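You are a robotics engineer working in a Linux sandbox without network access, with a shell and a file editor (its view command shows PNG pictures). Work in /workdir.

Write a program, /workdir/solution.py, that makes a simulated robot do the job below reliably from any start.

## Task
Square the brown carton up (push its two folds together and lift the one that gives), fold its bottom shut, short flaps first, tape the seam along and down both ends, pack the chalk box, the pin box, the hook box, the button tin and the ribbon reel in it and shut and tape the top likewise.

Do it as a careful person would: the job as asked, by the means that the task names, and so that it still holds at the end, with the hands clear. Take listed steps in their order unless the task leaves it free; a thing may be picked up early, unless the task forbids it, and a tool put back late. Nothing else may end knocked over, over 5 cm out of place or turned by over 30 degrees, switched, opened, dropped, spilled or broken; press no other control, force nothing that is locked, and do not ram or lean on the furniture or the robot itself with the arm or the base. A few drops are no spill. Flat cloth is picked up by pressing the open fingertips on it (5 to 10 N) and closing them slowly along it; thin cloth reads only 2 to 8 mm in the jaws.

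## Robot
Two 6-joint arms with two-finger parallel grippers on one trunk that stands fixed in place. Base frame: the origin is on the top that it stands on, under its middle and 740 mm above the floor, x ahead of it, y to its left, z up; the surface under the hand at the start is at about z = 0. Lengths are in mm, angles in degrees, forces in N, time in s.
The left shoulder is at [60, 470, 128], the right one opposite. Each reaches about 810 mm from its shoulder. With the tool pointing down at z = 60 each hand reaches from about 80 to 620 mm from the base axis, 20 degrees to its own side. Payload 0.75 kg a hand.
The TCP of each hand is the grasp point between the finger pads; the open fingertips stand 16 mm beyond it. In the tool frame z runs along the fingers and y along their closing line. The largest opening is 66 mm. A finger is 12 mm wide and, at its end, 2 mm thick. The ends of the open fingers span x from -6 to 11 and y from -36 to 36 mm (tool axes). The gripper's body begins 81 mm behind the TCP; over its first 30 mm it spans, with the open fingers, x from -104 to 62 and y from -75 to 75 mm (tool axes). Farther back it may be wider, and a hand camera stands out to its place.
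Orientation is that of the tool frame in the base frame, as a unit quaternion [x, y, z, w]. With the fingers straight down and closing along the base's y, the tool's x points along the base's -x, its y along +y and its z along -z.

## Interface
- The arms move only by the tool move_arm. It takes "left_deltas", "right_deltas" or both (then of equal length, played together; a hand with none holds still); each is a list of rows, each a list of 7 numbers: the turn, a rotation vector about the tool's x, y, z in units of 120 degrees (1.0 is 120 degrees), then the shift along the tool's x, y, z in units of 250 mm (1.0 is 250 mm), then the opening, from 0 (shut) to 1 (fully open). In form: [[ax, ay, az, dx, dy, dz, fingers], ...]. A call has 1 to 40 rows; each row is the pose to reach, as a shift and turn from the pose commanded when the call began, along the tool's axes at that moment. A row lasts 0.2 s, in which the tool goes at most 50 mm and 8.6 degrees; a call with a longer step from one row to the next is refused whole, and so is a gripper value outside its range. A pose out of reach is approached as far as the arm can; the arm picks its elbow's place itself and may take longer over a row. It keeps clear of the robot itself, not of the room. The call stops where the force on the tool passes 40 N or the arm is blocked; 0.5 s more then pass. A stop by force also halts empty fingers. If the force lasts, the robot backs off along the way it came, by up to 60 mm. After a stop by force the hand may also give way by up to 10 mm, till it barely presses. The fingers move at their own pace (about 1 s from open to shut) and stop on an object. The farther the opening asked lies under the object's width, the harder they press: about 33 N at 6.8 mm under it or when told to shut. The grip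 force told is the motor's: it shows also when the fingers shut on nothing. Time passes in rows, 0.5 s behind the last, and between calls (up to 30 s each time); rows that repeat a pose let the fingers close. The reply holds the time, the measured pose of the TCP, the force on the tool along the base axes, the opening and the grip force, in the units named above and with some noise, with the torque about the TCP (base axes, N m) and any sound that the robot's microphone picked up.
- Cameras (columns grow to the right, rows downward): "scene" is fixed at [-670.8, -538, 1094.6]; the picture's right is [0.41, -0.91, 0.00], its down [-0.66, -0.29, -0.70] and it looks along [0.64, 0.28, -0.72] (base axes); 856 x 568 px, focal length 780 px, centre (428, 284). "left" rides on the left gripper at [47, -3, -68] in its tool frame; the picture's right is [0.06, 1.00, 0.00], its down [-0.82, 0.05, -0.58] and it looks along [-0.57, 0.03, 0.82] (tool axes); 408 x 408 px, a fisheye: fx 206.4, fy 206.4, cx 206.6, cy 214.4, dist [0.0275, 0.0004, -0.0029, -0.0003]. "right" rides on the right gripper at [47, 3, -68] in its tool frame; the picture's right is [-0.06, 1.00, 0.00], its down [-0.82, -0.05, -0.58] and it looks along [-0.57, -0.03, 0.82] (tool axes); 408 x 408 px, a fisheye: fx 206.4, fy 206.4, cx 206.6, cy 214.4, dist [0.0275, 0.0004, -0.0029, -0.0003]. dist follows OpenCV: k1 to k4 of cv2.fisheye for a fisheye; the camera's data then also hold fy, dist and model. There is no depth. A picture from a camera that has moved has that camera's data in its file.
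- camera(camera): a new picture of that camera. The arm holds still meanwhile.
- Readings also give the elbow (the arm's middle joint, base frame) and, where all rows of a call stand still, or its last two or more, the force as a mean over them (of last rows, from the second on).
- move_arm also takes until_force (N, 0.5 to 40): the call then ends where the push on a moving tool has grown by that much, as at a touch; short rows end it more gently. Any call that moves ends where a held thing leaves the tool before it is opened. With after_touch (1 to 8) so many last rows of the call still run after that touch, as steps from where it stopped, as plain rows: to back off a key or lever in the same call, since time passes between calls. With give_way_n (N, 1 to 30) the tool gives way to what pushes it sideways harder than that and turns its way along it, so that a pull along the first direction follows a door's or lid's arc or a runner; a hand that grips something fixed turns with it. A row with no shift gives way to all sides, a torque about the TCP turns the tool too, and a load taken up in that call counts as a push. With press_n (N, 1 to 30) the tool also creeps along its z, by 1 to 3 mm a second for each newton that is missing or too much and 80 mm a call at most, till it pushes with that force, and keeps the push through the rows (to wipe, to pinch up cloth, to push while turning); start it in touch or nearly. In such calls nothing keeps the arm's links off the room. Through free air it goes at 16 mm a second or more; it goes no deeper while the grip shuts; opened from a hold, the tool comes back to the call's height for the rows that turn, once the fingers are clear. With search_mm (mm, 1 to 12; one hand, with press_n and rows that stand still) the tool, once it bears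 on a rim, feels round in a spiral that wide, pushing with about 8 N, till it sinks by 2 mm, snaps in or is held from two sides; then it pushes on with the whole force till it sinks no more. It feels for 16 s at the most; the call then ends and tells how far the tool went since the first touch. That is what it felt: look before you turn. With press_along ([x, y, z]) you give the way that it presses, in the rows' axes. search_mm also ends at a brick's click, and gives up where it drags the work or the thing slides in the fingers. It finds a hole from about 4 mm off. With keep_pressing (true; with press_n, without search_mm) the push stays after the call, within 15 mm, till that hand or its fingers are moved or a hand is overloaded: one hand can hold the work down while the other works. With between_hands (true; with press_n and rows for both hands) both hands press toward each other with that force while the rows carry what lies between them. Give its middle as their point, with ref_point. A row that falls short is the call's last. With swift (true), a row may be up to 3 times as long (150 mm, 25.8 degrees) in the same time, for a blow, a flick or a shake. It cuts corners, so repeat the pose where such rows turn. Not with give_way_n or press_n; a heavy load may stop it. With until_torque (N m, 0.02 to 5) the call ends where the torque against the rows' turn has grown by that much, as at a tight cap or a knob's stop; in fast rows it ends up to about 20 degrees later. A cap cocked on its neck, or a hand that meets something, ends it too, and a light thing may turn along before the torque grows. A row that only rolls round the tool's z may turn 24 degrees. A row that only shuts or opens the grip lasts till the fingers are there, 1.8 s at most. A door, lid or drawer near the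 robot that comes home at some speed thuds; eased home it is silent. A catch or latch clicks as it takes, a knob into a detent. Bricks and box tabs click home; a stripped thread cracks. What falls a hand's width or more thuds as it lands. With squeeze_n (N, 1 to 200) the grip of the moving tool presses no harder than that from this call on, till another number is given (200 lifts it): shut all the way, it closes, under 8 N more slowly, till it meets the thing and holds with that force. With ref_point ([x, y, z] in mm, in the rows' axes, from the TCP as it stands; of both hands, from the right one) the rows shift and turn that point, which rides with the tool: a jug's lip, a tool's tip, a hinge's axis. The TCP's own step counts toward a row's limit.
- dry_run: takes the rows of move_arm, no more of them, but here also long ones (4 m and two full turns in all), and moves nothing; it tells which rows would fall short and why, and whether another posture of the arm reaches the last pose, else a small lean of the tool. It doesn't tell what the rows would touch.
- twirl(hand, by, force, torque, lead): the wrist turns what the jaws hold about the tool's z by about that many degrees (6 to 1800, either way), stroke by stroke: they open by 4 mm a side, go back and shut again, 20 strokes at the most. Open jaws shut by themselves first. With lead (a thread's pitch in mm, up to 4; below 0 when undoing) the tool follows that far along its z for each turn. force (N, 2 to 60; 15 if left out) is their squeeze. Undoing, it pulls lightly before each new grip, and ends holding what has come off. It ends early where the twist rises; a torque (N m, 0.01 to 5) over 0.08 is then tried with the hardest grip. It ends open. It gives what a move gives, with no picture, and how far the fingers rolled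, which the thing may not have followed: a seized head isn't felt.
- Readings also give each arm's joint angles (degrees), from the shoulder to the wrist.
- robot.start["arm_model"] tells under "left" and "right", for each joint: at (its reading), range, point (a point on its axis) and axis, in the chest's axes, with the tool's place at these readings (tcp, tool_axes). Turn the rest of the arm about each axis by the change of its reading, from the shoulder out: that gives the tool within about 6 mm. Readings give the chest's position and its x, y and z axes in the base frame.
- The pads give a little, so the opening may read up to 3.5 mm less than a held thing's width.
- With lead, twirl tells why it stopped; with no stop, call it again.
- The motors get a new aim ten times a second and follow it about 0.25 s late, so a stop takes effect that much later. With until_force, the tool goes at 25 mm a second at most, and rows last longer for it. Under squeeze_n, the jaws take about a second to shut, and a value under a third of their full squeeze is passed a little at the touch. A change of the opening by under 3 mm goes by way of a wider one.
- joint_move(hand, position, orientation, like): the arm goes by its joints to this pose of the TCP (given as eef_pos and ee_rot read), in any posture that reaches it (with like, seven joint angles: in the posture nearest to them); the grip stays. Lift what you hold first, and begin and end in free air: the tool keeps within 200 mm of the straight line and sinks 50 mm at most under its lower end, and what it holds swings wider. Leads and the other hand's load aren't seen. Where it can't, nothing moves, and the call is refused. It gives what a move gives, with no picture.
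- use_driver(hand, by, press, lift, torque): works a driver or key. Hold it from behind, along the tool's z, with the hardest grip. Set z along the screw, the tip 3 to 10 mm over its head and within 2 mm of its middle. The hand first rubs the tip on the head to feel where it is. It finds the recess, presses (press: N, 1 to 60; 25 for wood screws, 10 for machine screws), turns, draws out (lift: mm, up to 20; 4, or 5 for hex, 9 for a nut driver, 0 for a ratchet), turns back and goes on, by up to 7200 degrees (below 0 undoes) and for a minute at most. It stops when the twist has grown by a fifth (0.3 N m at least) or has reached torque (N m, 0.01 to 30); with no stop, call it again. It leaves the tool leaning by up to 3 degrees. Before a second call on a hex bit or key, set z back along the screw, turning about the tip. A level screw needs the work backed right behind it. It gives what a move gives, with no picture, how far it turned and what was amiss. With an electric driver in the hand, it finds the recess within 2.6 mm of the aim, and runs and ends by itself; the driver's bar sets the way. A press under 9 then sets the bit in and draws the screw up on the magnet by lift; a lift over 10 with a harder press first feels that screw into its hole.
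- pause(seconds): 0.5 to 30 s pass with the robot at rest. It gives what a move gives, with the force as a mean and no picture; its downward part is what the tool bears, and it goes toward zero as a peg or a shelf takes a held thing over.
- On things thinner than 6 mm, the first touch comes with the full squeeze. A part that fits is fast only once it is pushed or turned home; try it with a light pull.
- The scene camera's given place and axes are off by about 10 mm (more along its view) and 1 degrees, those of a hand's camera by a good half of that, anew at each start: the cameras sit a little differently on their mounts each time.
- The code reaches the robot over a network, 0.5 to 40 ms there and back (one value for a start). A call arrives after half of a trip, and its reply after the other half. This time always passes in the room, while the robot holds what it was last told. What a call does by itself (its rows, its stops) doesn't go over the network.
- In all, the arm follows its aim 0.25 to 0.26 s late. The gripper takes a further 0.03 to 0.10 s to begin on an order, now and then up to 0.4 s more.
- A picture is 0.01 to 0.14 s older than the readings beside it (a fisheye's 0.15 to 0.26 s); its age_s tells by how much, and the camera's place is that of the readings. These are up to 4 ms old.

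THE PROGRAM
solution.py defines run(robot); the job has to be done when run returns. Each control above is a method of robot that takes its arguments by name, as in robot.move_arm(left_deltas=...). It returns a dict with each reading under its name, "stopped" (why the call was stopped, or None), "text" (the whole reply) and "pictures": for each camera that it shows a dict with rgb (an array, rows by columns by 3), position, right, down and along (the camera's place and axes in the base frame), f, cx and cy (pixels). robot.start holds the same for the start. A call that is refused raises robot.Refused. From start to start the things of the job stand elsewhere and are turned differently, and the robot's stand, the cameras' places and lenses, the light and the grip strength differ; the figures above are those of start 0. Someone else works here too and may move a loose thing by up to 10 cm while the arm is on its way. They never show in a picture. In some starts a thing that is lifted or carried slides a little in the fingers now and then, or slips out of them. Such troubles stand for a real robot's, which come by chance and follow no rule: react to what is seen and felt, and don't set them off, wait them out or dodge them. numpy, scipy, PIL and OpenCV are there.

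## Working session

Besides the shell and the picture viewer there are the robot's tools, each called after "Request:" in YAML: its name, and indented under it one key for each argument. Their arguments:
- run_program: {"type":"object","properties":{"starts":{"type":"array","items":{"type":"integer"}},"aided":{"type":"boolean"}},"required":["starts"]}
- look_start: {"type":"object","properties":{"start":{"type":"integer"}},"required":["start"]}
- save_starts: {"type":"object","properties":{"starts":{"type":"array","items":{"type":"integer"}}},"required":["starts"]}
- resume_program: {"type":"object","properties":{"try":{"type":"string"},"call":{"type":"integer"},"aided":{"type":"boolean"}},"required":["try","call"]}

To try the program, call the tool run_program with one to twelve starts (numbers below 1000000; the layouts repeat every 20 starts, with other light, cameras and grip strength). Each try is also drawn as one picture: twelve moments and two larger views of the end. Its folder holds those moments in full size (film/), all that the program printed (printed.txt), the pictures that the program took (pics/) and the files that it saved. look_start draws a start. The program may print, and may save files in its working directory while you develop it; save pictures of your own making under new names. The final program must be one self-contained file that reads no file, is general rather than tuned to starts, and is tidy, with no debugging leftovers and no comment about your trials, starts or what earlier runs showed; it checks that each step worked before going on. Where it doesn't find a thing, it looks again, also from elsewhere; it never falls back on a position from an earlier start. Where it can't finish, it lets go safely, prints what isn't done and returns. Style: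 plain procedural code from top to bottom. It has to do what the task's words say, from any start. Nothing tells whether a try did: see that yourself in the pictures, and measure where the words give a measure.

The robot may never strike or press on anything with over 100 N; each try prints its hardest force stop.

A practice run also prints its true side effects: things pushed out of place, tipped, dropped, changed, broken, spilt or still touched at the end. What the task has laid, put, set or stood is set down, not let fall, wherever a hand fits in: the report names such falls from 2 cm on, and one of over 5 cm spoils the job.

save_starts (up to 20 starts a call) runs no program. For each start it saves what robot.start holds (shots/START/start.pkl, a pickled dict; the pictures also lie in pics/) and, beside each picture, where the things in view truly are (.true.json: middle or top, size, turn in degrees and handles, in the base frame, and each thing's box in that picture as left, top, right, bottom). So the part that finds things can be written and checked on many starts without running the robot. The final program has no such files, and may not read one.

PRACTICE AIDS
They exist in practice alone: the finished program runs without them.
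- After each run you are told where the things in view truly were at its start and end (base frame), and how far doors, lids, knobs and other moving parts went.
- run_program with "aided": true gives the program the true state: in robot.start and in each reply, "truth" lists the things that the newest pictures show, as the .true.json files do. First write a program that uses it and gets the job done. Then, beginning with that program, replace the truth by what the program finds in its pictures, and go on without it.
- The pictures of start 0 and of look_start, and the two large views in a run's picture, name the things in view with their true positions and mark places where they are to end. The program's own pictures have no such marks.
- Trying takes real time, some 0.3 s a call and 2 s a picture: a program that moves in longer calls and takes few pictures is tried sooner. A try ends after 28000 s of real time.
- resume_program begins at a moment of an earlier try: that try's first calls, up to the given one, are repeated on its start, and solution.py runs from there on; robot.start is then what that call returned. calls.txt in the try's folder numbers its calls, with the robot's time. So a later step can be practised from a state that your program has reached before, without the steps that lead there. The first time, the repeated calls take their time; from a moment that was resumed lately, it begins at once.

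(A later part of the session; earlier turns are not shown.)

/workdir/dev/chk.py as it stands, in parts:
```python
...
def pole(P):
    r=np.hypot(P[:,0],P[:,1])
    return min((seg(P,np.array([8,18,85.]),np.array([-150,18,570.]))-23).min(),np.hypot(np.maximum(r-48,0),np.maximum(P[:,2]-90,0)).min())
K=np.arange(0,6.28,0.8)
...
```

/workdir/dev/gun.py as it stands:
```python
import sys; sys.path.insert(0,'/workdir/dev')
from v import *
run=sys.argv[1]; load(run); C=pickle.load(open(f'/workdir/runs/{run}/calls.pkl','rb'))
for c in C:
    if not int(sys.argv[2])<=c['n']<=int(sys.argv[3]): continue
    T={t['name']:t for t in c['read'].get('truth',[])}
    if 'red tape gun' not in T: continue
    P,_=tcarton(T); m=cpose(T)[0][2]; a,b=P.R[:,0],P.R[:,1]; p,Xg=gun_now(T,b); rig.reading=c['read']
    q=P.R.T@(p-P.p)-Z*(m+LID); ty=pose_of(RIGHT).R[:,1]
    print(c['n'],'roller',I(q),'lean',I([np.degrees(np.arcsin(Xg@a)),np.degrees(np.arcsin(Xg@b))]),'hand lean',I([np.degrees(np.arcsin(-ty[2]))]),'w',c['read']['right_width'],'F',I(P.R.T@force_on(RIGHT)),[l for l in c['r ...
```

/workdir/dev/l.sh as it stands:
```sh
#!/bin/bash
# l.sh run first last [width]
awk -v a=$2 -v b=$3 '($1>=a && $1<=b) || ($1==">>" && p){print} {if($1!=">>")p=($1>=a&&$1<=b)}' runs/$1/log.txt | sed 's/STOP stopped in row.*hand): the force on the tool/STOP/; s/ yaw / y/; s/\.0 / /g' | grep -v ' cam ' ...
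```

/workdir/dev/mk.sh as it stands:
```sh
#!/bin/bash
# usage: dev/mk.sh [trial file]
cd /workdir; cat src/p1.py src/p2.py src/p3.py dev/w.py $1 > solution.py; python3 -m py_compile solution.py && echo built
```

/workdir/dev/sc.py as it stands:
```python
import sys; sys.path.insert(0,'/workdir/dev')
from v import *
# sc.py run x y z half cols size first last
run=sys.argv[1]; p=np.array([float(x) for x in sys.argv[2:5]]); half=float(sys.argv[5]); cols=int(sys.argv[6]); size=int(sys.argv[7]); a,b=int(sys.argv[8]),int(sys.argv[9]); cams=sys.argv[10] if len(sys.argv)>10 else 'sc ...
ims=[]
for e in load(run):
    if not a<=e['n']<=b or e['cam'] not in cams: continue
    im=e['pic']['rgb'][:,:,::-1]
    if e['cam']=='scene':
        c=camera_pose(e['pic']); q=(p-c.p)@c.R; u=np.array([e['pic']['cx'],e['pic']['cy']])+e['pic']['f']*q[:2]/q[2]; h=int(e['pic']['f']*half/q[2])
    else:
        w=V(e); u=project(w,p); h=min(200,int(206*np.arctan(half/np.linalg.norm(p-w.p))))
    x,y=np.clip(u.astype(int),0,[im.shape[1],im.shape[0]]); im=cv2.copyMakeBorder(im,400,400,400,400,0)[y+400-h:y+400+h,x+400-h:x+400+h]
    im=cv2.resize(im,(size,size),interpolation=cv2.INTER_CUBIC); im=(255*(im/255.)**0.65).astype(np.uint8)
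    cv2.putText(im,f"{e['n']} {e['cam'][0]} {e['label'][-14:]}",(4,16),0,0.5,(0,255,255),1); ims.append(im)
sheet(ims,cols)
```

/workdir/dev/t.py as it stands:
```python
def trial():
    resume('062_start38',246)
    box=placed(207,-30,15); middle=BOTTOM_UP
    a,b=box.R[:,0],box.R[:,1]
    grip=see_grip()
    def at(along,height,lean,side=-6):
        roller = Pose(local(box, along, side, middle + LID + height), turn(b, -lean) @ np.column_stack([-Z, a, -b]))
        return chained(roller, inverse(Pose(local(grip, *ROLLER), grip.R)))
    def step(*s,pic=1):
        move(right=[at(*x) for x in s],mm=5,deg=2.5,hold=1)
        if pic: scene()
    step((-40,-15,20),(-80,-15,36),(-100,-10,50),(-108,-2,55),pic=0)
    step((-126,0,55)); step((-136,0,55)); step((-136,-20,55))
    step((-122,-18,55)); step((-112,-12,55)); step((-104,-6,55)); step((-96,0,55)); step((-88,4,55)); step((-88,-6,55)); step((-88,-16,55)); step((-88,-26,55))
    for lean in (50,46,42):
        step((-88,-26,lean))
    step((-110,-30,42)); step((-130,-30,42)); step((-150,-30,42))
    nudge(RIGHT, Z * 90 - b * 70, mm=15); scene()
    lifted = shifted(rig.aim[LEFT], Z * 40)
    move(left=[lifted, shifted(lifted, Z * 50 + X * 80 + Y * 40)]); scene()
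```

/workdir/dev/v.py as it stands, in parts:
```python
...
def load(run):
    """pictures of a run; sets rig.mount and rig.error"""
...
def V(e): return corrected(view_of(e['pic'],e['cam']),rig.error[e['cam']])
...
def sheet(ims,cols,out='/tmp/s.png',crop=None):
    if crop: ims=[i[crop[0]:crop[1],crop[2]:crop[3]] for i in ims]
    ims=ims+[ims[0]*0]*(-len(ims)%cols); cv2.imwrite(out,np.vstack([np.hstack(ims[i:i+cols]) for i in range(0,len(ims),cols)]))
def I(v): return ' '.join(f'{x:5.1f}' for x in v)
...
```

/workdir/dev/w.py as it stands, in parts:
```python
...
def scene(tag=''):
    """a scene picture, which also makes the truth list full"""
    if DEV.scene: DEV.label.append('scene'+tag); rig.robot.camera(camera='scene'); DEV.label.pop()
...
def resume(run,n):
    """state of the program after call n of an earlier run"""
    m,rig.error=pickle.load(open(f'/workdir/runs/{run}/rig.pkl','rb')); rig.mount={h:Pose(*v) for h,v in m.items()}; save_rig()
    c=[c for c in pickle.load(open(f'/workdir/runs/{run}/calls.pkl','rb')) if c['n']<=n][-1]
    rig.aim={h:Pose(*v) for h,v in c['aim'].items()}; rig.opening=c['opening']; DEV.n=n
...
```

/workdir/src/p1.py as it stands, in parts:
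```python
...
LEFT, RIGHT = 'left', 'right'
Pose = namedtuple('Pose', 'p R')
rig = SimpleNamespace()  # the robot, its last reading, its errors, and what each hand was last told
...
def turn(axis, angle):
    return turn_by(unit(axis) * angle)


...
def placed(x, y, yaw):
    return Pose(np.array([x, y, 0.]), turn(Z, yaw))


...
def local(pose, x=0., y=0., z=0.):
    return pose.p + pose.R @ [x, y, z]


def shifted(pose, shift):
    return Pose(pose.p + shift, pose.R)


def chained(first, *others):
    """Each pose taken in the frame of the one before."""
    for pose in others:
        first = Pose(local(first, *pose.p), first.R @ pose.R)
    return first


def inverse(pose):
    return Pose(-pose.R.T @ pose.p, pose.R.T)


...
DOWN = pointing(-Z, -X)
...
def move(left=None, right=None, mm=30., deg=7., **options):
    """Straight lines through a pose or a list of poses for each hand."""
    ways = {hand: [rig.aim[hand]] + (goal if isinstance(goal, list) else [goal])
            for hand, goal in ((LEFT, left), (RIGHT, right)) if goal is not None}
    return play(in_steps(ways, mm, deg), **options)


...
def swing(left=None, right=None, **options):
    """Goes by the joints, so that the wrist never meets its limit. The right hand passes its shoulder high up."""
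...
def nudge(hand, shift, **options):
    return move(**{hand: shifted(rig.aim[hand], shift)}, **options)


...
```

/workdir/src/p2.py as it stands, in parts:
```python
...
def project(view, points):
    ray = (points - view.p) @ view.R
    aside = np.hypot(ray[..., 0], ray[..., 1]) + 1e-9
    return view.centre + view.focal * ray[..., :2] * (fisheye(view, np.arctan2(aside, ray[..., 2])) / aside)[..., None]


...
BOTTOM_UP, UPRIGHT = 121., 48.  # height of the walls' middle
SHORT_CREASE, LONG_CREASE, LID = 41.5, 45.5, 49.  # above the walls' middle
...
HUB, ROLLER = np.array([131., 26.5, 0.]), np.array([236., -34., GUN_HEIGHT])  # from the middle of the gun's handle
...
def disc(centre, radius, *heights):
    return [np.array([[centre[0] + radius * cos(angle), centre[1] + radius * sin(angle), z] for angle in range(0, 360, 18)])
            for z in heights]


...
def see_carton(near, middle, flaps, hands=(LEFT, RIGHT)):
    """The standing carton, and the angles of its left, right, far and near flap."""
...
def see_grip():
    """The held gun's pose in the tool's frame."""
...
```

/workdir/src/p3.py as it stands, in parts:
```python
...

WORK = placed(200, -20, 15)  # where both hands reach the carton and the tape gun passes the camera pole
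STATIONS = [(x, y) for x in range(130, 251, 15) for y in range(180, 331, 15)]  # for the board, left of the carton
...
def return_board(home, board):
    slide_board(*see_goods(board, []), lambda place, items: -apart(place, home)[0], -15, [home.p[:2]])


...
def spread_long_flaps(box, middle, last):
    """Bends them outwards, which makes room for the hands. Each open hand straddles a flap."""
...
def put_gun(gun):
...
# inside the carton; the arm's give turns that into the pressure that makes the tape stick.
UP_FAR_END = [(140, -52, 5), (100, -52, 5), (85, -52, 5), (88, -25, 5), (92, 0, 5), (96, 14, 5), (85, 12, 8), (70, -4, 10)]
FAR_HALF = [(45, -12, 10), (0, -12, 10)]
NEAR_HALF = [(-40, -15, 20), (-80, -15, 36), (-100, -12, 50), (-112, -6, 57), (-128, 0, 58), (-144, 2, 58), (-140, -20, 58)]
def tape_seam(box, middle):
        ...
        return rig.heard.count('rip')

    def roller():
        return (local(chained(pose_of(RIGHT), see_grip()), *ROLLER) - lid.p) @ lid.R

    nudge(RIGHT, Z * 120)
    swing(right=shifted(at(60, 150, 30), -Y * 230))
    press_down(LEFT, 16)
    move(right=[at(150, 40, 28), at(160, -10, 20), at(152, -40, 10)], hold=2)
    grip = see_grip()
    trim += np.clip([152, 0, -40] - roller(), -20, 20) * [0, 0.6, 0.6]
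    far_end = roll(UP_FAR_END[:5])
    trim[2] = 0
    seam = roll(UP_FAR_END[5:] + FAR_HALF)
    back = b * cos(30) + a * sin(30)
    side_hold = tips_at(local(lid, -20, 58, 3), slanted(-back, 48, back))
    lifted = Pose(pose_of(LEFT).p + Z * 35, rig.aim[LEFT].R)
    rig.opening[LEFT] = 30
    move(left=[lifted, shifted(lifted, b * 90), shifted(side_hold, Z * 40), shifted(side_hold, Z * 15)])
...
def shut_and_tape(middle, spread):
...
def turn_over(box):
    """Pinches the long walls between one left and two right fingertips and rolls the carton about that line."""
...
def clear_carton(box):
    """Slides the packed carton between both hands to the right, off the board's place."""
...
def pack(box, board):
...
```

```bash
cd /workdir && export OMP_NUM_THREADS=1; python3 - <<'E'
import sys; sys.path.insert(0,'dev')
from v import *
E=load('062_start38'); ims=[]
c=[]
for e in E:
    if e['cam']=='scene': continue
    w=V(e); p=np.array([0,0,50.]); u=project(w,p); d=np.linalg.norm(p-w.p)
    if 70<u[0]<340 and 50<u[1]<270 and w.hidden[int(u[1])-20:int(u[1])+20,int(u[0])-20:int(u[0])+20].mean()<0.9: c.append((d,e,w,u))
c.sort(key=lambda x:x[0])
for d,e,w,u in c[:12:2]:
    k=5; im=cv2.resize(e['pic']['rgb'][:,:,::-1],None,fx=k,fy=k,interpolation=cv2.INTER_CUBIC); im=(255*(im/255.)**0.6).astype(np.uint8)
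    for z,col in ((0,(0,255,0)),(30,(0,255,255)),(60,(0,0,255)),(90,(255,0,255))):
        for p in disc([0,0],48,z)[0]: cv2.circle(im,tuple(((project(w,p)+0.5)*k).astype(int)),2,col,-1)
    x,y=(u*k).astype(int); im=cv2.copyMakeBorder(im,300,300,300,300,0)[y+50:y+550,x+50:x+550]; cv2.putText(im,I(w.p),(4,16),0,0.5,(0,255,255),1); ims.append(im)
sheet(ims,3)
E
```

```text
(no output)
```

View /tmp/s.png

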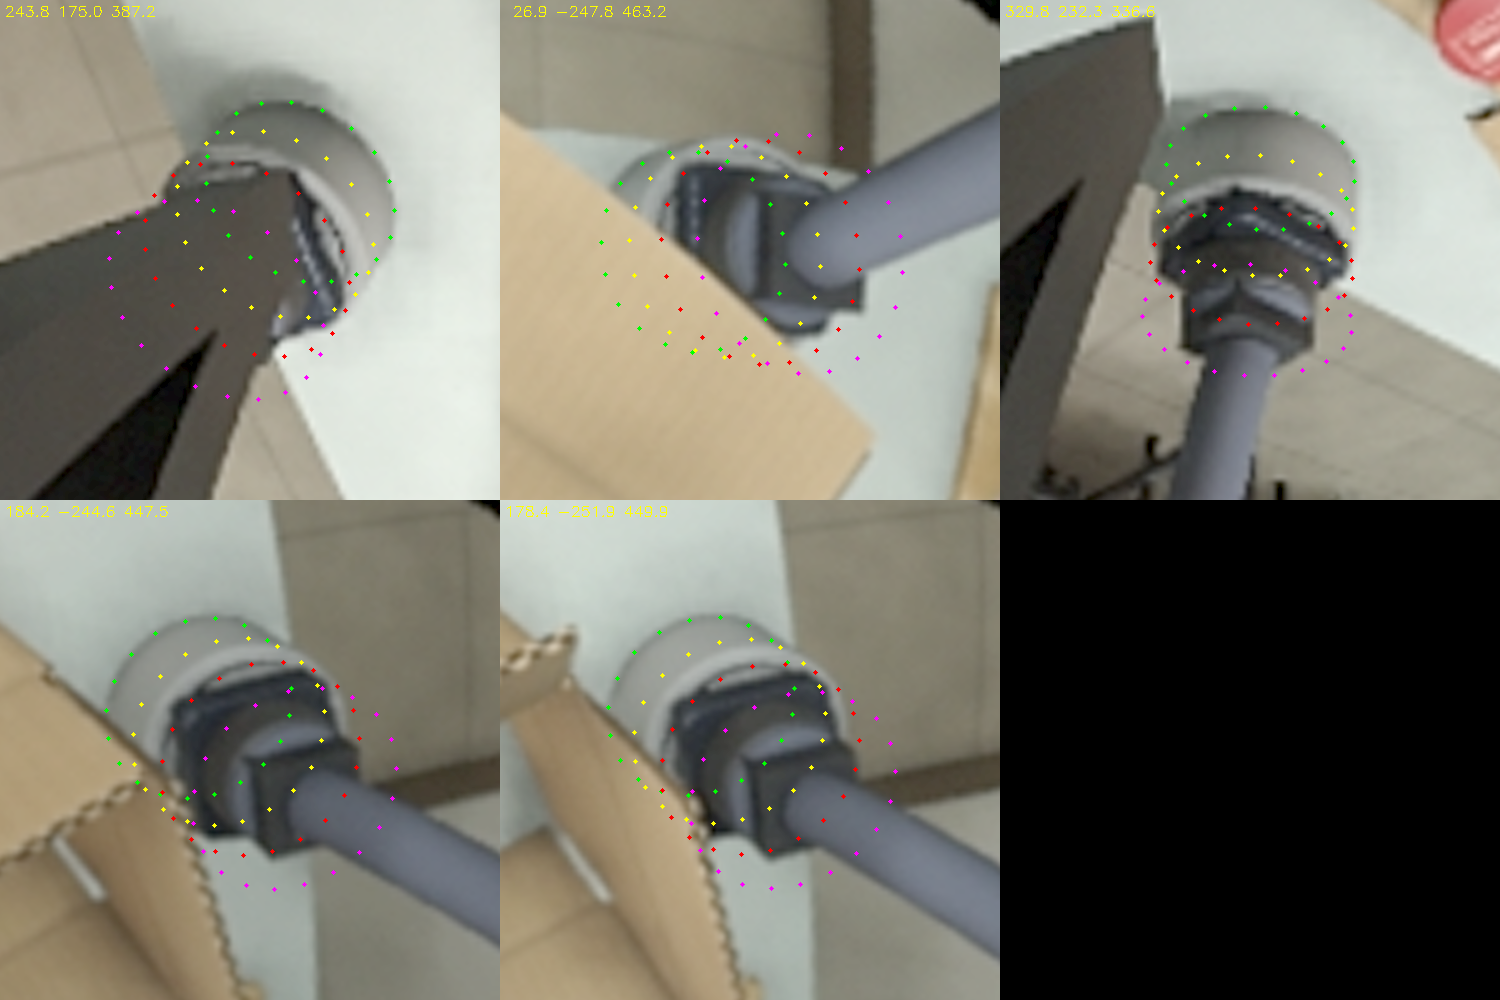

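```bash
cd /workdir && python3 - <<'E'
s=open('dev/chk.py').read()
s=s.replace("np.hypot(np.maximum(r-48,0),np.maximum(P[:,2]-90,0)).min())","np.hypot(np.maximum(r-48,0),np.maximum(P[:,2]-64,0)).min(),np.hypot(np.maximum(r-33,0),np.maximum(P[:,2]-115,0)).min())")
open('dev/chk.py','w').write(s)
s=open('src/p3.py').read()
s=s.replace("UP_FAR_END = [(140, -52, 5), (100, -52, 5),","UP_FAR_END = [(134, -52, 12), (105, -52, 6),")
s=s.replace("at(160, -10, 20), at(152, -40, 10)], hold=2)","at(156, -10, 22), at(148, -40, 16)], hold=2)").replace("np.clip([152, 0, -40] - roller()","np.clip([148, 0, -40] - roller()")
open('src/p3.py','w').write(s)
import pickle
F=pickle.load(open('runs/062_start38/fits.pkl','rb'))
print([(f['name'],f['fit'][0]) for f in F if f['name']=='tape gun'])
E
cat > dev/t.py <<'E'
def trial():
    resume('062_start38',246)
    gun=Pose(*[f['fit'][0] for f in pickle.load(open('/workdir/runs/062_start38/fits.pkl','rb')) if f['name']=='tape gun'][0])
    box=placed(207,-30,15); middle=BOTTOM_UP
    a,b=box.R[:,0],box.R[:,1]
    grip=see_grip()
    def at(along,height,lean,side=-6):
        roller = Pose(local(box, along, side, middle + LID + height), turn(b, -lean) @ np.column_stack([-Z, a, -b]))
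        return chained(roller, inverse(Pose(local(grip, *ROLLER), grip.R)))
    def step(*s): move(right=[at(*x) for x in s],mm=6,deg=2.5,hold=1)
    step(*NEAR_HALF); step((-124, -18, 58), (-110, -11, 58), (-98, -4, 58), (-88, 0, 58)); step((-88,-16,58)); step((-88,-28,58))
    for lean in (54,50,46): step((-88,-25,lean))
    nudge(RIGHT, -a * 55 - b * 15, mm=10)
    nudge(RIGHT, Z * 90 - b * 70, mm=15)
    lifted = shifted(rig.aim[LEFT], Z * 50)
    move(left=[lifted, shifted(lifted, Z * 50 + X * 80 + Y * 40)])
    nudge(RIGHT, X * 100 - Y * 130 + Z * 20); scene()
    put_gun(gun)
    box=see_carton(WORK, middle, (88, 88, 92, 92))[0]
    home=placed(265,57,178); board=placed(133,267,174)
    turn_over(box)
    box, _ = see_carton(WORK, UPRIGHT, (-8, -8, -8, -8))
    spread_long_flaps(box, UPRIGHT, 110)
    box, _ = see_carton(box, UPRIGHT, (-45, -45, -8, -8))
    swing(right=Pose(np.array([230., -400., 280.]), DOWN))
    board = pack(box, board)
    box = shut_and_tape(UPRIGHT, -45)
    clear_carton(box)
    return_board(home, board)
E
dev/mk.sh dev/t.py
```

```text
[('tape gun', (array([  93.37122129, -669.67643654,    0.        ]), array([[ 0.9750305 , -0.22207099,  0.        ],
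       [ 0.22207099,  0.9750305 ,  0.        ],
       [ 0.        ,  0.        ,  1.        ]])))]
built
```

Request:
resume_program:
  try: "062_start38"
  call: 246
  aided: true

```text
start 38: the program ran to its end; ended at 1016 s after 305 calls; force stops 0; side effects: pk goods was pushed out of place; carton left is still touched; carton front top is still touched; tape gun is still touched; picture: runs/065_start38/film.png
truly, at the start (base frame, mm): brown carton middle [186.0, -181.0, 2.0], turned -107.0 degrees; chalk box middle [356.0, 6.0, 26.0], turned 175.0 degrees; brown carton inside top [148.0, -169.0, 79.0], turned -107.0 degrees; pin box middle [178.0, 109.0, 23.0], turned -178.0 degrees; hook box middle [278.0, 107.0, 25.0], turned 178.0 degrees; button tin middle [170.0, 12.0, 26.0], turned 178.0 degrees; ribbon reel middle [262.0, 7.0, 26.0], turned 168.0 degrees; trimmings board middle [265.0, 57.0, 6.0], turned 178.0 degrees; brown carton left top flap middle [273.0, -170.0, 8.0], turned to 0.0 degrees (shut 90.0, open 0.0); brown carton left wall middle [196.0, -147.0, 8.0], turned to 2.0 degrees (shut 90.0, open 0.0); brown carton front top flap middle [266.0, -205.0, 2.0], turned to 0.0 degrees (shut 90.0, open 0.0); carton leaflet middle [502.0, -334.0, 133.0], turned -93.0 degrees; green t-shirt middle [633.0, 4.0, 29.0]; purple shorts middle [465.0, 284.0, 22.0]; brown carton back top flap middle [223.0, -349.0, 11.0], turned to 0.0 degrees (shut 90.0, open 0.0); brown carton left bottom flap middle [120.0, -124.0, 8.0], turned to 0.0 degrees (shut 90.0, open 0.0)
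truly, at the end (base frame, mm): brown carton middle [158.0, 40.0, 47.0], turned 12.0 degrees; pin box middle [167.0, -62.0, 69.0], turned -77.0 degrees; button tin middle [157.0, -6.0, 17.0], turned 91.0 degrees; ribbon reel middle [156.0, -13.0, 45.0], turned -138.0 degrees; brown carton front top flap middle [166.0, 3.0, 93.0], turned to 90.5 degrees (shut 90.0, open 0.0); red tape gun middle [245.0, -9.0, 250.0], turned -8.0 degrees; brown carton right top flap middle [243.0, -19.0, 85.0], turned to 96.2 degrees (shut 90.0, open 0.0); brown carton front bottom flap middle [166.0, 3.0, 2.0], turned to 90.0 degrees (shut 90.0, open 0.0); brown carton left top flap middle [99.0, -53.0, 88.0], turned to 91.5 degrees (shut 90.0, open 0.0); brown carton back top flap middle [179.0, -88.0, 123.0], turned to 38.3 degrees (shut 90.0, open 0.0); brown carton right wall middle [281.0, -12.0, 47.0], turned to 92.3 degrees (shut 90.0, open 0.0); brown carton left bottom flap middle [100.0, -53.0, 5.0], turned to 89.7 degrees (shut 90.0, open 0.0); brown carton left wall middle [62.0, -59.0, 47.0], turned to 92.3 degrees (shut 90.0, open 0.0); brown carton back wall middle [184.0, -111.0, 47.0], turned to 87.7 degrees (shut 90.0, open 0.0); trimmings board middle [145.0, 212.0, 6.0], turned 175.0 degrees; purple shorts middle [465.0, 284.0, 22.0]
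truly, parts that move: brown carton left top flap turns from 90 (shut) to 0 (open) degrees: 0 at the start, 0 to 150 on the way, 91.5 at the end; brown carton left wall turns from 90 (shut) to 0 (open) degrees: 2 at the start, 2 to 92.3 on the way, 92.3 at the end; brown carton front top flap turns from 90 (shut) to 0 (open) degrees: 0 at the start, -103.9 to 90.5 on the way, 90.5 at the end; brown carton back top flap turns from 90 (shut) to 0 (open) degrees: 0 at the start, -104.3 to 90.3 on the way, 38.3 at the end; brown carton left bottom flap turns from 90 (shut) to 0 (open) degrees: 0 at the start, 0 to 90.1 on the way, 89.7 at the end; brown carton front bottom flap turns from 90 (shut) to 0 (open) degrees: 90.4 at the start, 90 to 90.4 on the way, 90 at the end; brown carton right bottom flap turns from 90 (shut) to 0 (open) degrees: 90.4 at the start, 89.7 to 90.4 on the way, 89.7 at the end; brown carton back bottom flap turns from 90 (shut) to 0 (open) degrees: 90.3 at the start, 90 to 90.3 on the way, 90 at the end
  !259  None right hand out of reach, approached as far as the arm can: row 5 (row 5: joint 1 at its end (1 is at the shoulder); short by 7.0 mm and 0.0 degrees)
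solution.py", line 1300, in roller
    return (local(chained(pose_of(RIGHT), see_grip()), *ROLLER) - lid.p) @ lid.R
                                          ~~~~~~~~^^
  File "solution.py", line 1655, in w
    try: r=fn(*a,**k)
           ~~^^^^^^^^
  File "solution.py", line 807, in see_grip
    raise Trouble('the tape gun is not in the hand')
<run_path>.Trouble: the tape gun is not in the hand
```

```bash
cd /workdir; cat runs/065_start38/printed.txt; grep '^>>' runs/065_start38/log.txt | cut -c1-150
```

```text
  !259  None right hand out of reach, approached as far as the arm can: row 5 (row 5: joint 1 at its end (1 is at the shoulder); short by 7.0 mm and 0.0 degrees)
solution.py", line 1300, in roller
    return (local(chained(pose_of(RIGHT), see_grip()), *ROLLER) - lid.p) @ lid.R
                                          ~~~~~~~~^^
  File "solution.py", line 1655, in w
    try: r=fn(*a,**k)
           ~~^^^^^^^^
  File "solution.py", line 807, in see_grip
    raise Trouble('the tape gun is not in the hand')
<run_path>.Trouble: the tape gun is not in the hand

>>   247 grip m0.80 val -2,2 roller 147,32,108 err 1,-1,2 roller err 0,-2,3
>>   271 see carton err 0,0,1 m0.68 pics 2 val -1,84,85,92,92 true 2 90 90 90 90
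>> 272-280 turn_over t519 c 199,-20,47 yaw 12 v 0,0,100 bB=90 fB=90 lB=90 lW=92
>>   283 see carton err -1,1,2 m0.82 pics 2 val 3,-1,3,0,1 true 2 -1 1 0 0
>> 284-292 spread_long_flaps t542 c 196,-18,47 yaw 11 v 0,0,100 bB=90 bT=-58 fB=90 fT=-58 lW=92
>>   295 see carton err 0,1,2 m0.78 pics 2 val 3,-56,-60,0,1 true 2 -58 -58 0 0
>>   300 see board err -1,-1,0 m0.88 pics 2 val  true 
>>   300 item chalk box err -1,0,0 m0.86
>>   300 item button tin err 0,0,0 m0.69
>>   300 item hook box err -1,0,0 m0.87
>>   300 item ribbon reel err -1,0,0 m0.77
>>   300 item pin box err -1,0,1 m0.80
>>   304 item chalk box err -1,0,0 m0.84
>>   304 see chalk box err -1,0,0 m0.84 pics 2 val  true 
>>   308 item chalk box err 0,1,0 m0.70
>> 315-325 place:chalk t603 c 198,-15,47 yaw 11 v 0,0,100 bB=90 bT=-58 fB=90 fT=-58 lW=92
>>   329 see board err -1,0,0 m0.89 pics 2 val  true 
>>   329 item button tin err 0,-1,0 m0.67
>>   329 item hook box err -1,0,0 m0.89
>>   329 item ribbon reel err 0,0,0 m0.77
>>   329 item pin box err -1,0,0 m0.81
>>   333 item button tin err -1,-1,0 m0.76
>>   333 see button tin err -1,-1,0 m0.76 pics 2 val  true 
>>   337 item button tin err -1,-1,0 m0.56
>> 344-354 place:button t657 c 199,-15,47 yaw 11 v 0,0,100 bB=90 bT=-58 fB=90 fT=-58 lW=92
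>>   358 see board err -1,0,0 m0.90 pics 2 val  true 
>>   358 item hook box err -1,0,0 m0.90
>>   358 item ribbon reel err 0,0,0 m0.78
>>   358 item pin box err -1,0,0 m0.81
>>   362 item hook box err -1,0,0 m0.87
>>   362 see hook box err -1,0,0 m0.87 pics 2 val  true 
>>   366 item hook box err -1,0,0 m0.82
>> 373-383 place:hook t713 c 199,-15,47 yaw 11 v 0,0,100 bB=90 bT=-58 fB=90 fT=-58 lW=92
>>   387 see board err -1,0,0 m0.89 pics 2 val  true 
>>   387 item ribbon reel err -1,0,0 m0.77
>>   387 item pin box err -1,0,0 m0.79
>>   391 item ribbon reel err 0,0,0 m0.81
>>   391 see ribbon reel err 0,0,0 m0.81 pics 2 val  true 
>>   395 item ribbon reel err -1,0,0 m0.62
>> 402-412 place:ribbon t762 c 199,-15,47 yaw 11 v 0,0,100 bB=90 bT=-58 fB=90 fT=-58 lW=92
>>   416 see board err -1,0,0 m0.90 pics 2 val  true 
>>   416 item pin box err -1,0,0 m0.78
>>   431 see board err -1,-1,0 m0.91 pics 2 val  true 
>>   431 item pin box err -1,0,0 m0.83
>>   435 item pin box err -1,-1,0 m0.87
>>   435 see pin box err -1,-1,0 m0.87 pics 2 val  true 
>>   439 item pin box err -2,-1,0 m0.83
>> 446-456 place:pin t836 c 204,-26,47 yaw 11 v 0,0,100 bB=90 bT=-57 fB=90 fT=-45 lW=92
>>   459 see carton err 0,1,2 m0.79 pics 2 val 3,-45,-59,1,0 true 2 -45 -57 0 0
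>> 460-484 fold_short_flaps t877 c 203,-26,47 yaw 12 v 0,0,100 bT=-57 fB=90 fT=-45 lB=90 lT=91 lW=92 rB=90 rT=91
>>   487 see carton err -1,0,1 m0.88 pics 2 val 2,-44,-58,95,93 true 2 -45 -57 91 91
>> 488-501 bring_to_work t899 c 201,-22,47 yaw 14 v 0,0,100 bT=-38 fB=90 fT=-21 lT=91 lW=92 rB=90 rT=91
>> 502-515 fold_long_flaps t938 c 200,-20,47 yaw 13 v 0,0,100 bB=90 bT=90 fT=47 lB=90 lT=91 lW=92 rB=90 rT=91
>>   517 see carton err 0,0,1 m0.89 pics 1 val 2,53,91,90,92 true 2 47 90 91 91
>> 518-523 hold_long_flaps t952 c 200,-20,47 yaw 13 v 0,0,100 bB=90 bT=90 fT=90 lT=91 lW=92 rB=90 rT=91
>>   525 see carton err -1,1,2 m0.84 pics 1 val 2,91,86,92,92 true 2 90 90 91 91
>>   527 see tape gun err 3,-1,0 m0.88 pics 1 val  true 
>>   536 grip m0.85 val 0,2 roller 145,35,114 err 1,0,1 roller err 1,1,1
>>   541 grip m0.79 val 0,3 roller 145,34,113 err -1,1,1 roller err -2,0,2
>>   542 grip m0.83 val 0,3 roller 144,34,113 err -1,0,1 roller err -2,-1,2
>>   548 grip m0.27 val -4,-1 roller 151,8,105 err -6,0,1 roller err -26,-12,0
>>   550 grip m0.25 val -2,0 roller 150,-7,115 err -2,2,-1 roller err -15,-3,-3
>> solution.py", line 1300, in roller
```

```bash
cd /workdir
dev/l.sh 065_start38 518 551 175; python3 dev/gun.py 065_start38 536 551;  python3 dev/gun.py 065_start38 247 258; python3 dev/sc.py 065_start38 200 -20 100 200 4 400 259 551 scene
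```

```text
518 hold_long_flaps t944 l 103,13,200 e 0,2,-5 F 0,4,-2 w50 | c 200,-19,47 y13 v 0,0,100 bB=90 bT=90 fT=47 lT=91 lW=92 rB=90 rT=91  
519 hold_long_flaps t945 l 106,-1,177 e -1,1,-1 F -1,0,1 w50 | c 200,-19,47 y13 v 0,0,100 bB=90 bT=90 fT=47 lT=91 lW=92 rB=90 rT=91  
520 hold_long_flaps t946 l 106,0,174 e 0,2,-4 F 0,3,-1 w50 | c 200,-19,47 y13 v 0,0,100 bB=90 bT=90 fT=47 lT=91 lW=92 rB=90 rT=91  
521 hold_long_flaps t950 l 115,-40,113 e -1,-2,18 F -4,7,22 w51 | c 200,-19,47 y13 v 0,0,100 bB=90 bT=90 fT=90 lT=91 lW=92 rB=90 rT=91  
522 hold_long_flaps t952 r 238,-211,177 e -3,2,-9 F 0,0,-2 w66 | c 200,-20,47 y13 v 0,0,100 bB=90 bT=90 fT=90 lT=91 lW=92 rB=90 rT=91  
>> 518-523 hold_long_flaps t952 c 200,-20,47 y13 v 0,0,100 bB=90 bT=90 fT=90 lT=91 lW=92 rB=90 rT=91
524 see_carton t955 r 200,-165,323 e 1,-1,-4 F -2,-2,-3 w66 | c 200,-20,47 y13 v 0,0,100 bB=90 bT=90 fT=90 lT=91 lW=92 rB=90 rT=91  
>>   525 see carton err -1,1,2 m0.84 pics 1 val 2,91,86,92,92 true 2 90 90 91 91
526 see_gun t961 r 155,-679,263 e 5,1,-7 F 2,-2,1 w66 | c 201,-20,47 y13 v 0,0,100 bT=90 fT=90 lT=91 lW=92 rT=91  
>>   527 see tape gun err 3,-1,0 m0.88 pics 1 val  true 
528 take_gun t969 r 148,-657,155 e 2,2,-4 F -1,0,1 w66 | c 201,-20,47 y14 v 0,0,100 bT=90 fT=90 lT=91 lW=92 rT=91  
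529 take_gun dry every row is in reach
530 take_gun t970 r 149,-658,66 e 3,1,-3 F 0,0,1 w58 | c 201,-20,47 y14 v 0,0,100 bT=90 fT=90 lT=91 lW=92 rT=91  
531 take_gun t971 r 147,-658,66 e 1,1,-3 F 0,-3,-1 w58 | c 201,-20,47 y14 v 0,0,100 bT=90 fT=90 lT=91 lW=92 rT=91  
532 take_gun t972 r 147,-659,28 e 1,1,-1 F 0,0,2 w58 | c 201,-20,47 y14 v 0,0,100 bT=90 fT=90 lT=91 lW=92 rT=91  
533 take_gun t973 r 146,-659,28 e 0,1,-1 F 0,-1,1 w58 | c 201,-20,47 y14 v 0,0,100 bT=90 fT=90 lT=91 lW=92 rT=91  
534 take_gun t975 r 146,-659,28 e 0,1,-1 F -2,-2,2 w22 | c 201,-20,47 y14 v 0,0,100 bT=90 fT=90 lT=91 lW=92 rT=91  
535 take_gun t978 r 145,-655,170 e -1,5,-9 F 1,-1,-6 w22 | c 201,-20,47 y14 v 0,0,100 bT=90 fT=90 lT=91 lW=92 rT=91  
>>   536 grip m0.85 val 0,2 roller 145,35,114 err 1,0,1 roller err 1,1,1
537 tape_seam t980 r 144,-657,288 e -2,3,-11 F 0,0,-4 w22 | c 200,-21,47 y13 v 0,0,100 bB=90 bT=90 fT=90 lT=91 lW=92 rT=91  
538 tape_seam t989 r 243,-277,403 e 6,0,-8 F 2,0,-1 w22 | c 200,-21,47 y13 v 0,0,100 bB=90 bT=90 fT=90 lT=91 lW=92 rT=91  
539 tape_seam t990 r 204,-247,414 e 7,1,-10 F 1,0,-2 w22 | c 200,-21,47 y13 v 0,0,100 bB=90 bT=90 fT=90 lT=91 lW=92 rT=91  
540 tape_seam t994 r 329,12,224 e 4,-4,-20 F -3,-3,-5 w22 | c 201,-21,47 y13 v 0,0,100 bB=90 bT=90 fT=90 lT=91 lW=92 rT=91  
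>>   541 grip m0.79 val 0,3 roller 145,34,113 err -1,1,1 roller err -2,0,2
>>   542 grip m0.83 val 0,3 roller 144,34,113 err -1,0,1 roller err -2,-1,2
543 tape_seam t1000 r 323,12,267 e 21,-6,-27 F 5,0,-5 w22 | c 201,-21,47 y14 v 0,0,100 bT=90 fT=90 lT=91 lW=92 rT=91  heard: rip, rip, snap, rip
544 tape_seam t1005 r 239,-15,259 e 42,-6,-13 F 14,8,-1 w28 | c 191,-30,47 y10 v 0,0,100 bT=89 fT=90 lT=91 lW=92 rT=91  heard: rip
545 tape_seam t1010 l 169,43,127 e 1,-1,1 F 0,-1,1 w30 | c 172,-36,47 y12 v 0,0,100 bT=48 fT=87 lT=91 lW=92 rT=91  
546 tape_seam t1011 l 170,43,126 e 2,-1,0 F 0,0,1 w30 | c 172,-36,47 y12 v 0,0,100 bT=48 fT=87 lT=91 lW=92 rT=91  
547 tape_seam t1013 l 172,35,112 e 4,-9,23 F 0,2,19 w30 | c 172,-36,47 y12 v 0,0,100 bT=48 fT=90 lT=91 lW=92 rT=91  
>>   548 grip m0.27 val -4,-1 roller 151,8,105 err -6,0,1 roller err -26,-12,0
549 see_grip t1014 r 227,-14,267 e 29,-5,-20 F 7,2,-6 w28 | c 172,-36,47 y12 v 0,0,100 bT=48 fT=90 lT=91 lW=92 rT=91  
>>   550 grip m0.25 val -2,0 roller 150,-7,115 err -2,2,-1 roller err -15,-3,-3
551 see_grip t1016 r 210,-9,284 e 12,0,-18 F 2,2,-2 w25 | c 172,-36,47 y12 v 0,0,100 bT=38 fT=90 lT=92 lW=92 rT=96  
>> solution.py", line 1300, in roller
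537 roller -30.9 -570.1 117.3 lean  76.3   9.1 hand lean   1.6 w 21.9 F  -0.0  -0.2  -4.5 []
538 roller -12.6 -303.3 122.2 lean  12.2 -12.5 hand lean  14.9 w 21.9 F   1.4  -0.5  -1.1 []
539 roller   7.3 -225.1 138.6 lean  28.1  -0.4 hand lean  27.6 w 21.9 F   1.0   0.3  -1.8 []
540 roller 146.9  -4.4 -60.2 lean  14.6  -0.8 hand lean  14.2 w 21.9 F  -3.4  -2.1  -5.2 []
543 roller 126.3  -4.7 -18.5 lean  10.4  -1.2 hand lean   6.0 w 22.3 F   4.7  -0.7  -5.3 ['heard: rip, rip, snap, rip']
544 roller 128.6   8.7 -12.0 lean  34.5   1.2 hand lean  18.1 w 27.9 F  15.3   5.0  -0.7 ['heard: rip']
545 roller 128.4   5.6 -14.6 lean  31.3  -1.0 hand lean  15.0 w 27.9 F  10.4   2.1   0.5 []
546 roller 128.4   5.6 -14.6 lean  31.3  -1.0 hand lean  15.0 w 27.9 F   9.8   2.0  -0.1 []
547 roller 128.5   5.8 -14.6 lean  31.3  -1.0 hand lean  15.0 w 27.9 F  10.8   1.5   0.0 []
549 roller 127.4   5.1  -7.6 lean  31.3  -1.0 hand lean  14.4 w 27.9 F   7.4   0.0  -5.6 []
551 roller  89.6  -1.1   3.8 lean  24.4  -5.4 hand lean  11.4 w 25.2 F   2.5   1.3  -2.0 []
248 roller -80.9  -3.1   8.9 lean  57.6   1.0 hand lean  52.7 w 22.7 F   0.5   0.1   0.6 ['heard: rip, rip, rip, rip, rip, rip']
249 roller -137.9  -4.5 -23.3 lean  58.2   0.9 hand lean  57.5 w 21.8 F  -1.1   0.2  -2.3 ['heard: rip']
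250 roller -124.3   3.3 -34.9 lean  48.8   1.9 hand lean  54.2 w 22.9 F  -7.4   0.8  -6.0 ['heard: rip']
251 roller -124.3   2.1 -42.1 lean  48.0   2.1 hand lean  54.3 w 23.1 F  -6.9   0.8  -1.1 ['heard: rip']
252 roller -124.0   3.1 -52.1 lean  48.0   2.1 hand lean  54.3 w 23.1 F  -6.7  -0.9  -1.7 []
253 roller -124.9   0.1 -60.9 lean  43.8   0.8 hand lean  50.6 w 23.1 F  -5.6   0.6  -6.4 []
254 roller -125.3   1.6 -59.6 lean  40.4   1.4 hand lean  47.0 w 23.2 F  -5.4  -0.7  -5.8 ['heard: snap']
255 roller -127.8  -0.1 -57.9 lean  36.0   0.9 hand lean  42.7 w 23.2 F  -5.9   0.9  -6.9 []
256 roller -151.0 -18.4 -44.3 lean  42.4   0.3 hand lean  46.1 w 22.0 F   0.1   0.2  -5.1 []
257 roller -157.1 -88.4  45.7 lean  42.4   0.3 hand lean  46.6 w 21.9 F  -0.0   0.2  -6.8 []
258 roller -155.0 -97.9  46.2 lean  42.9   0.3 hand lean  46.4 w 21.9 F   0.3   0.4  -5.7 []
```

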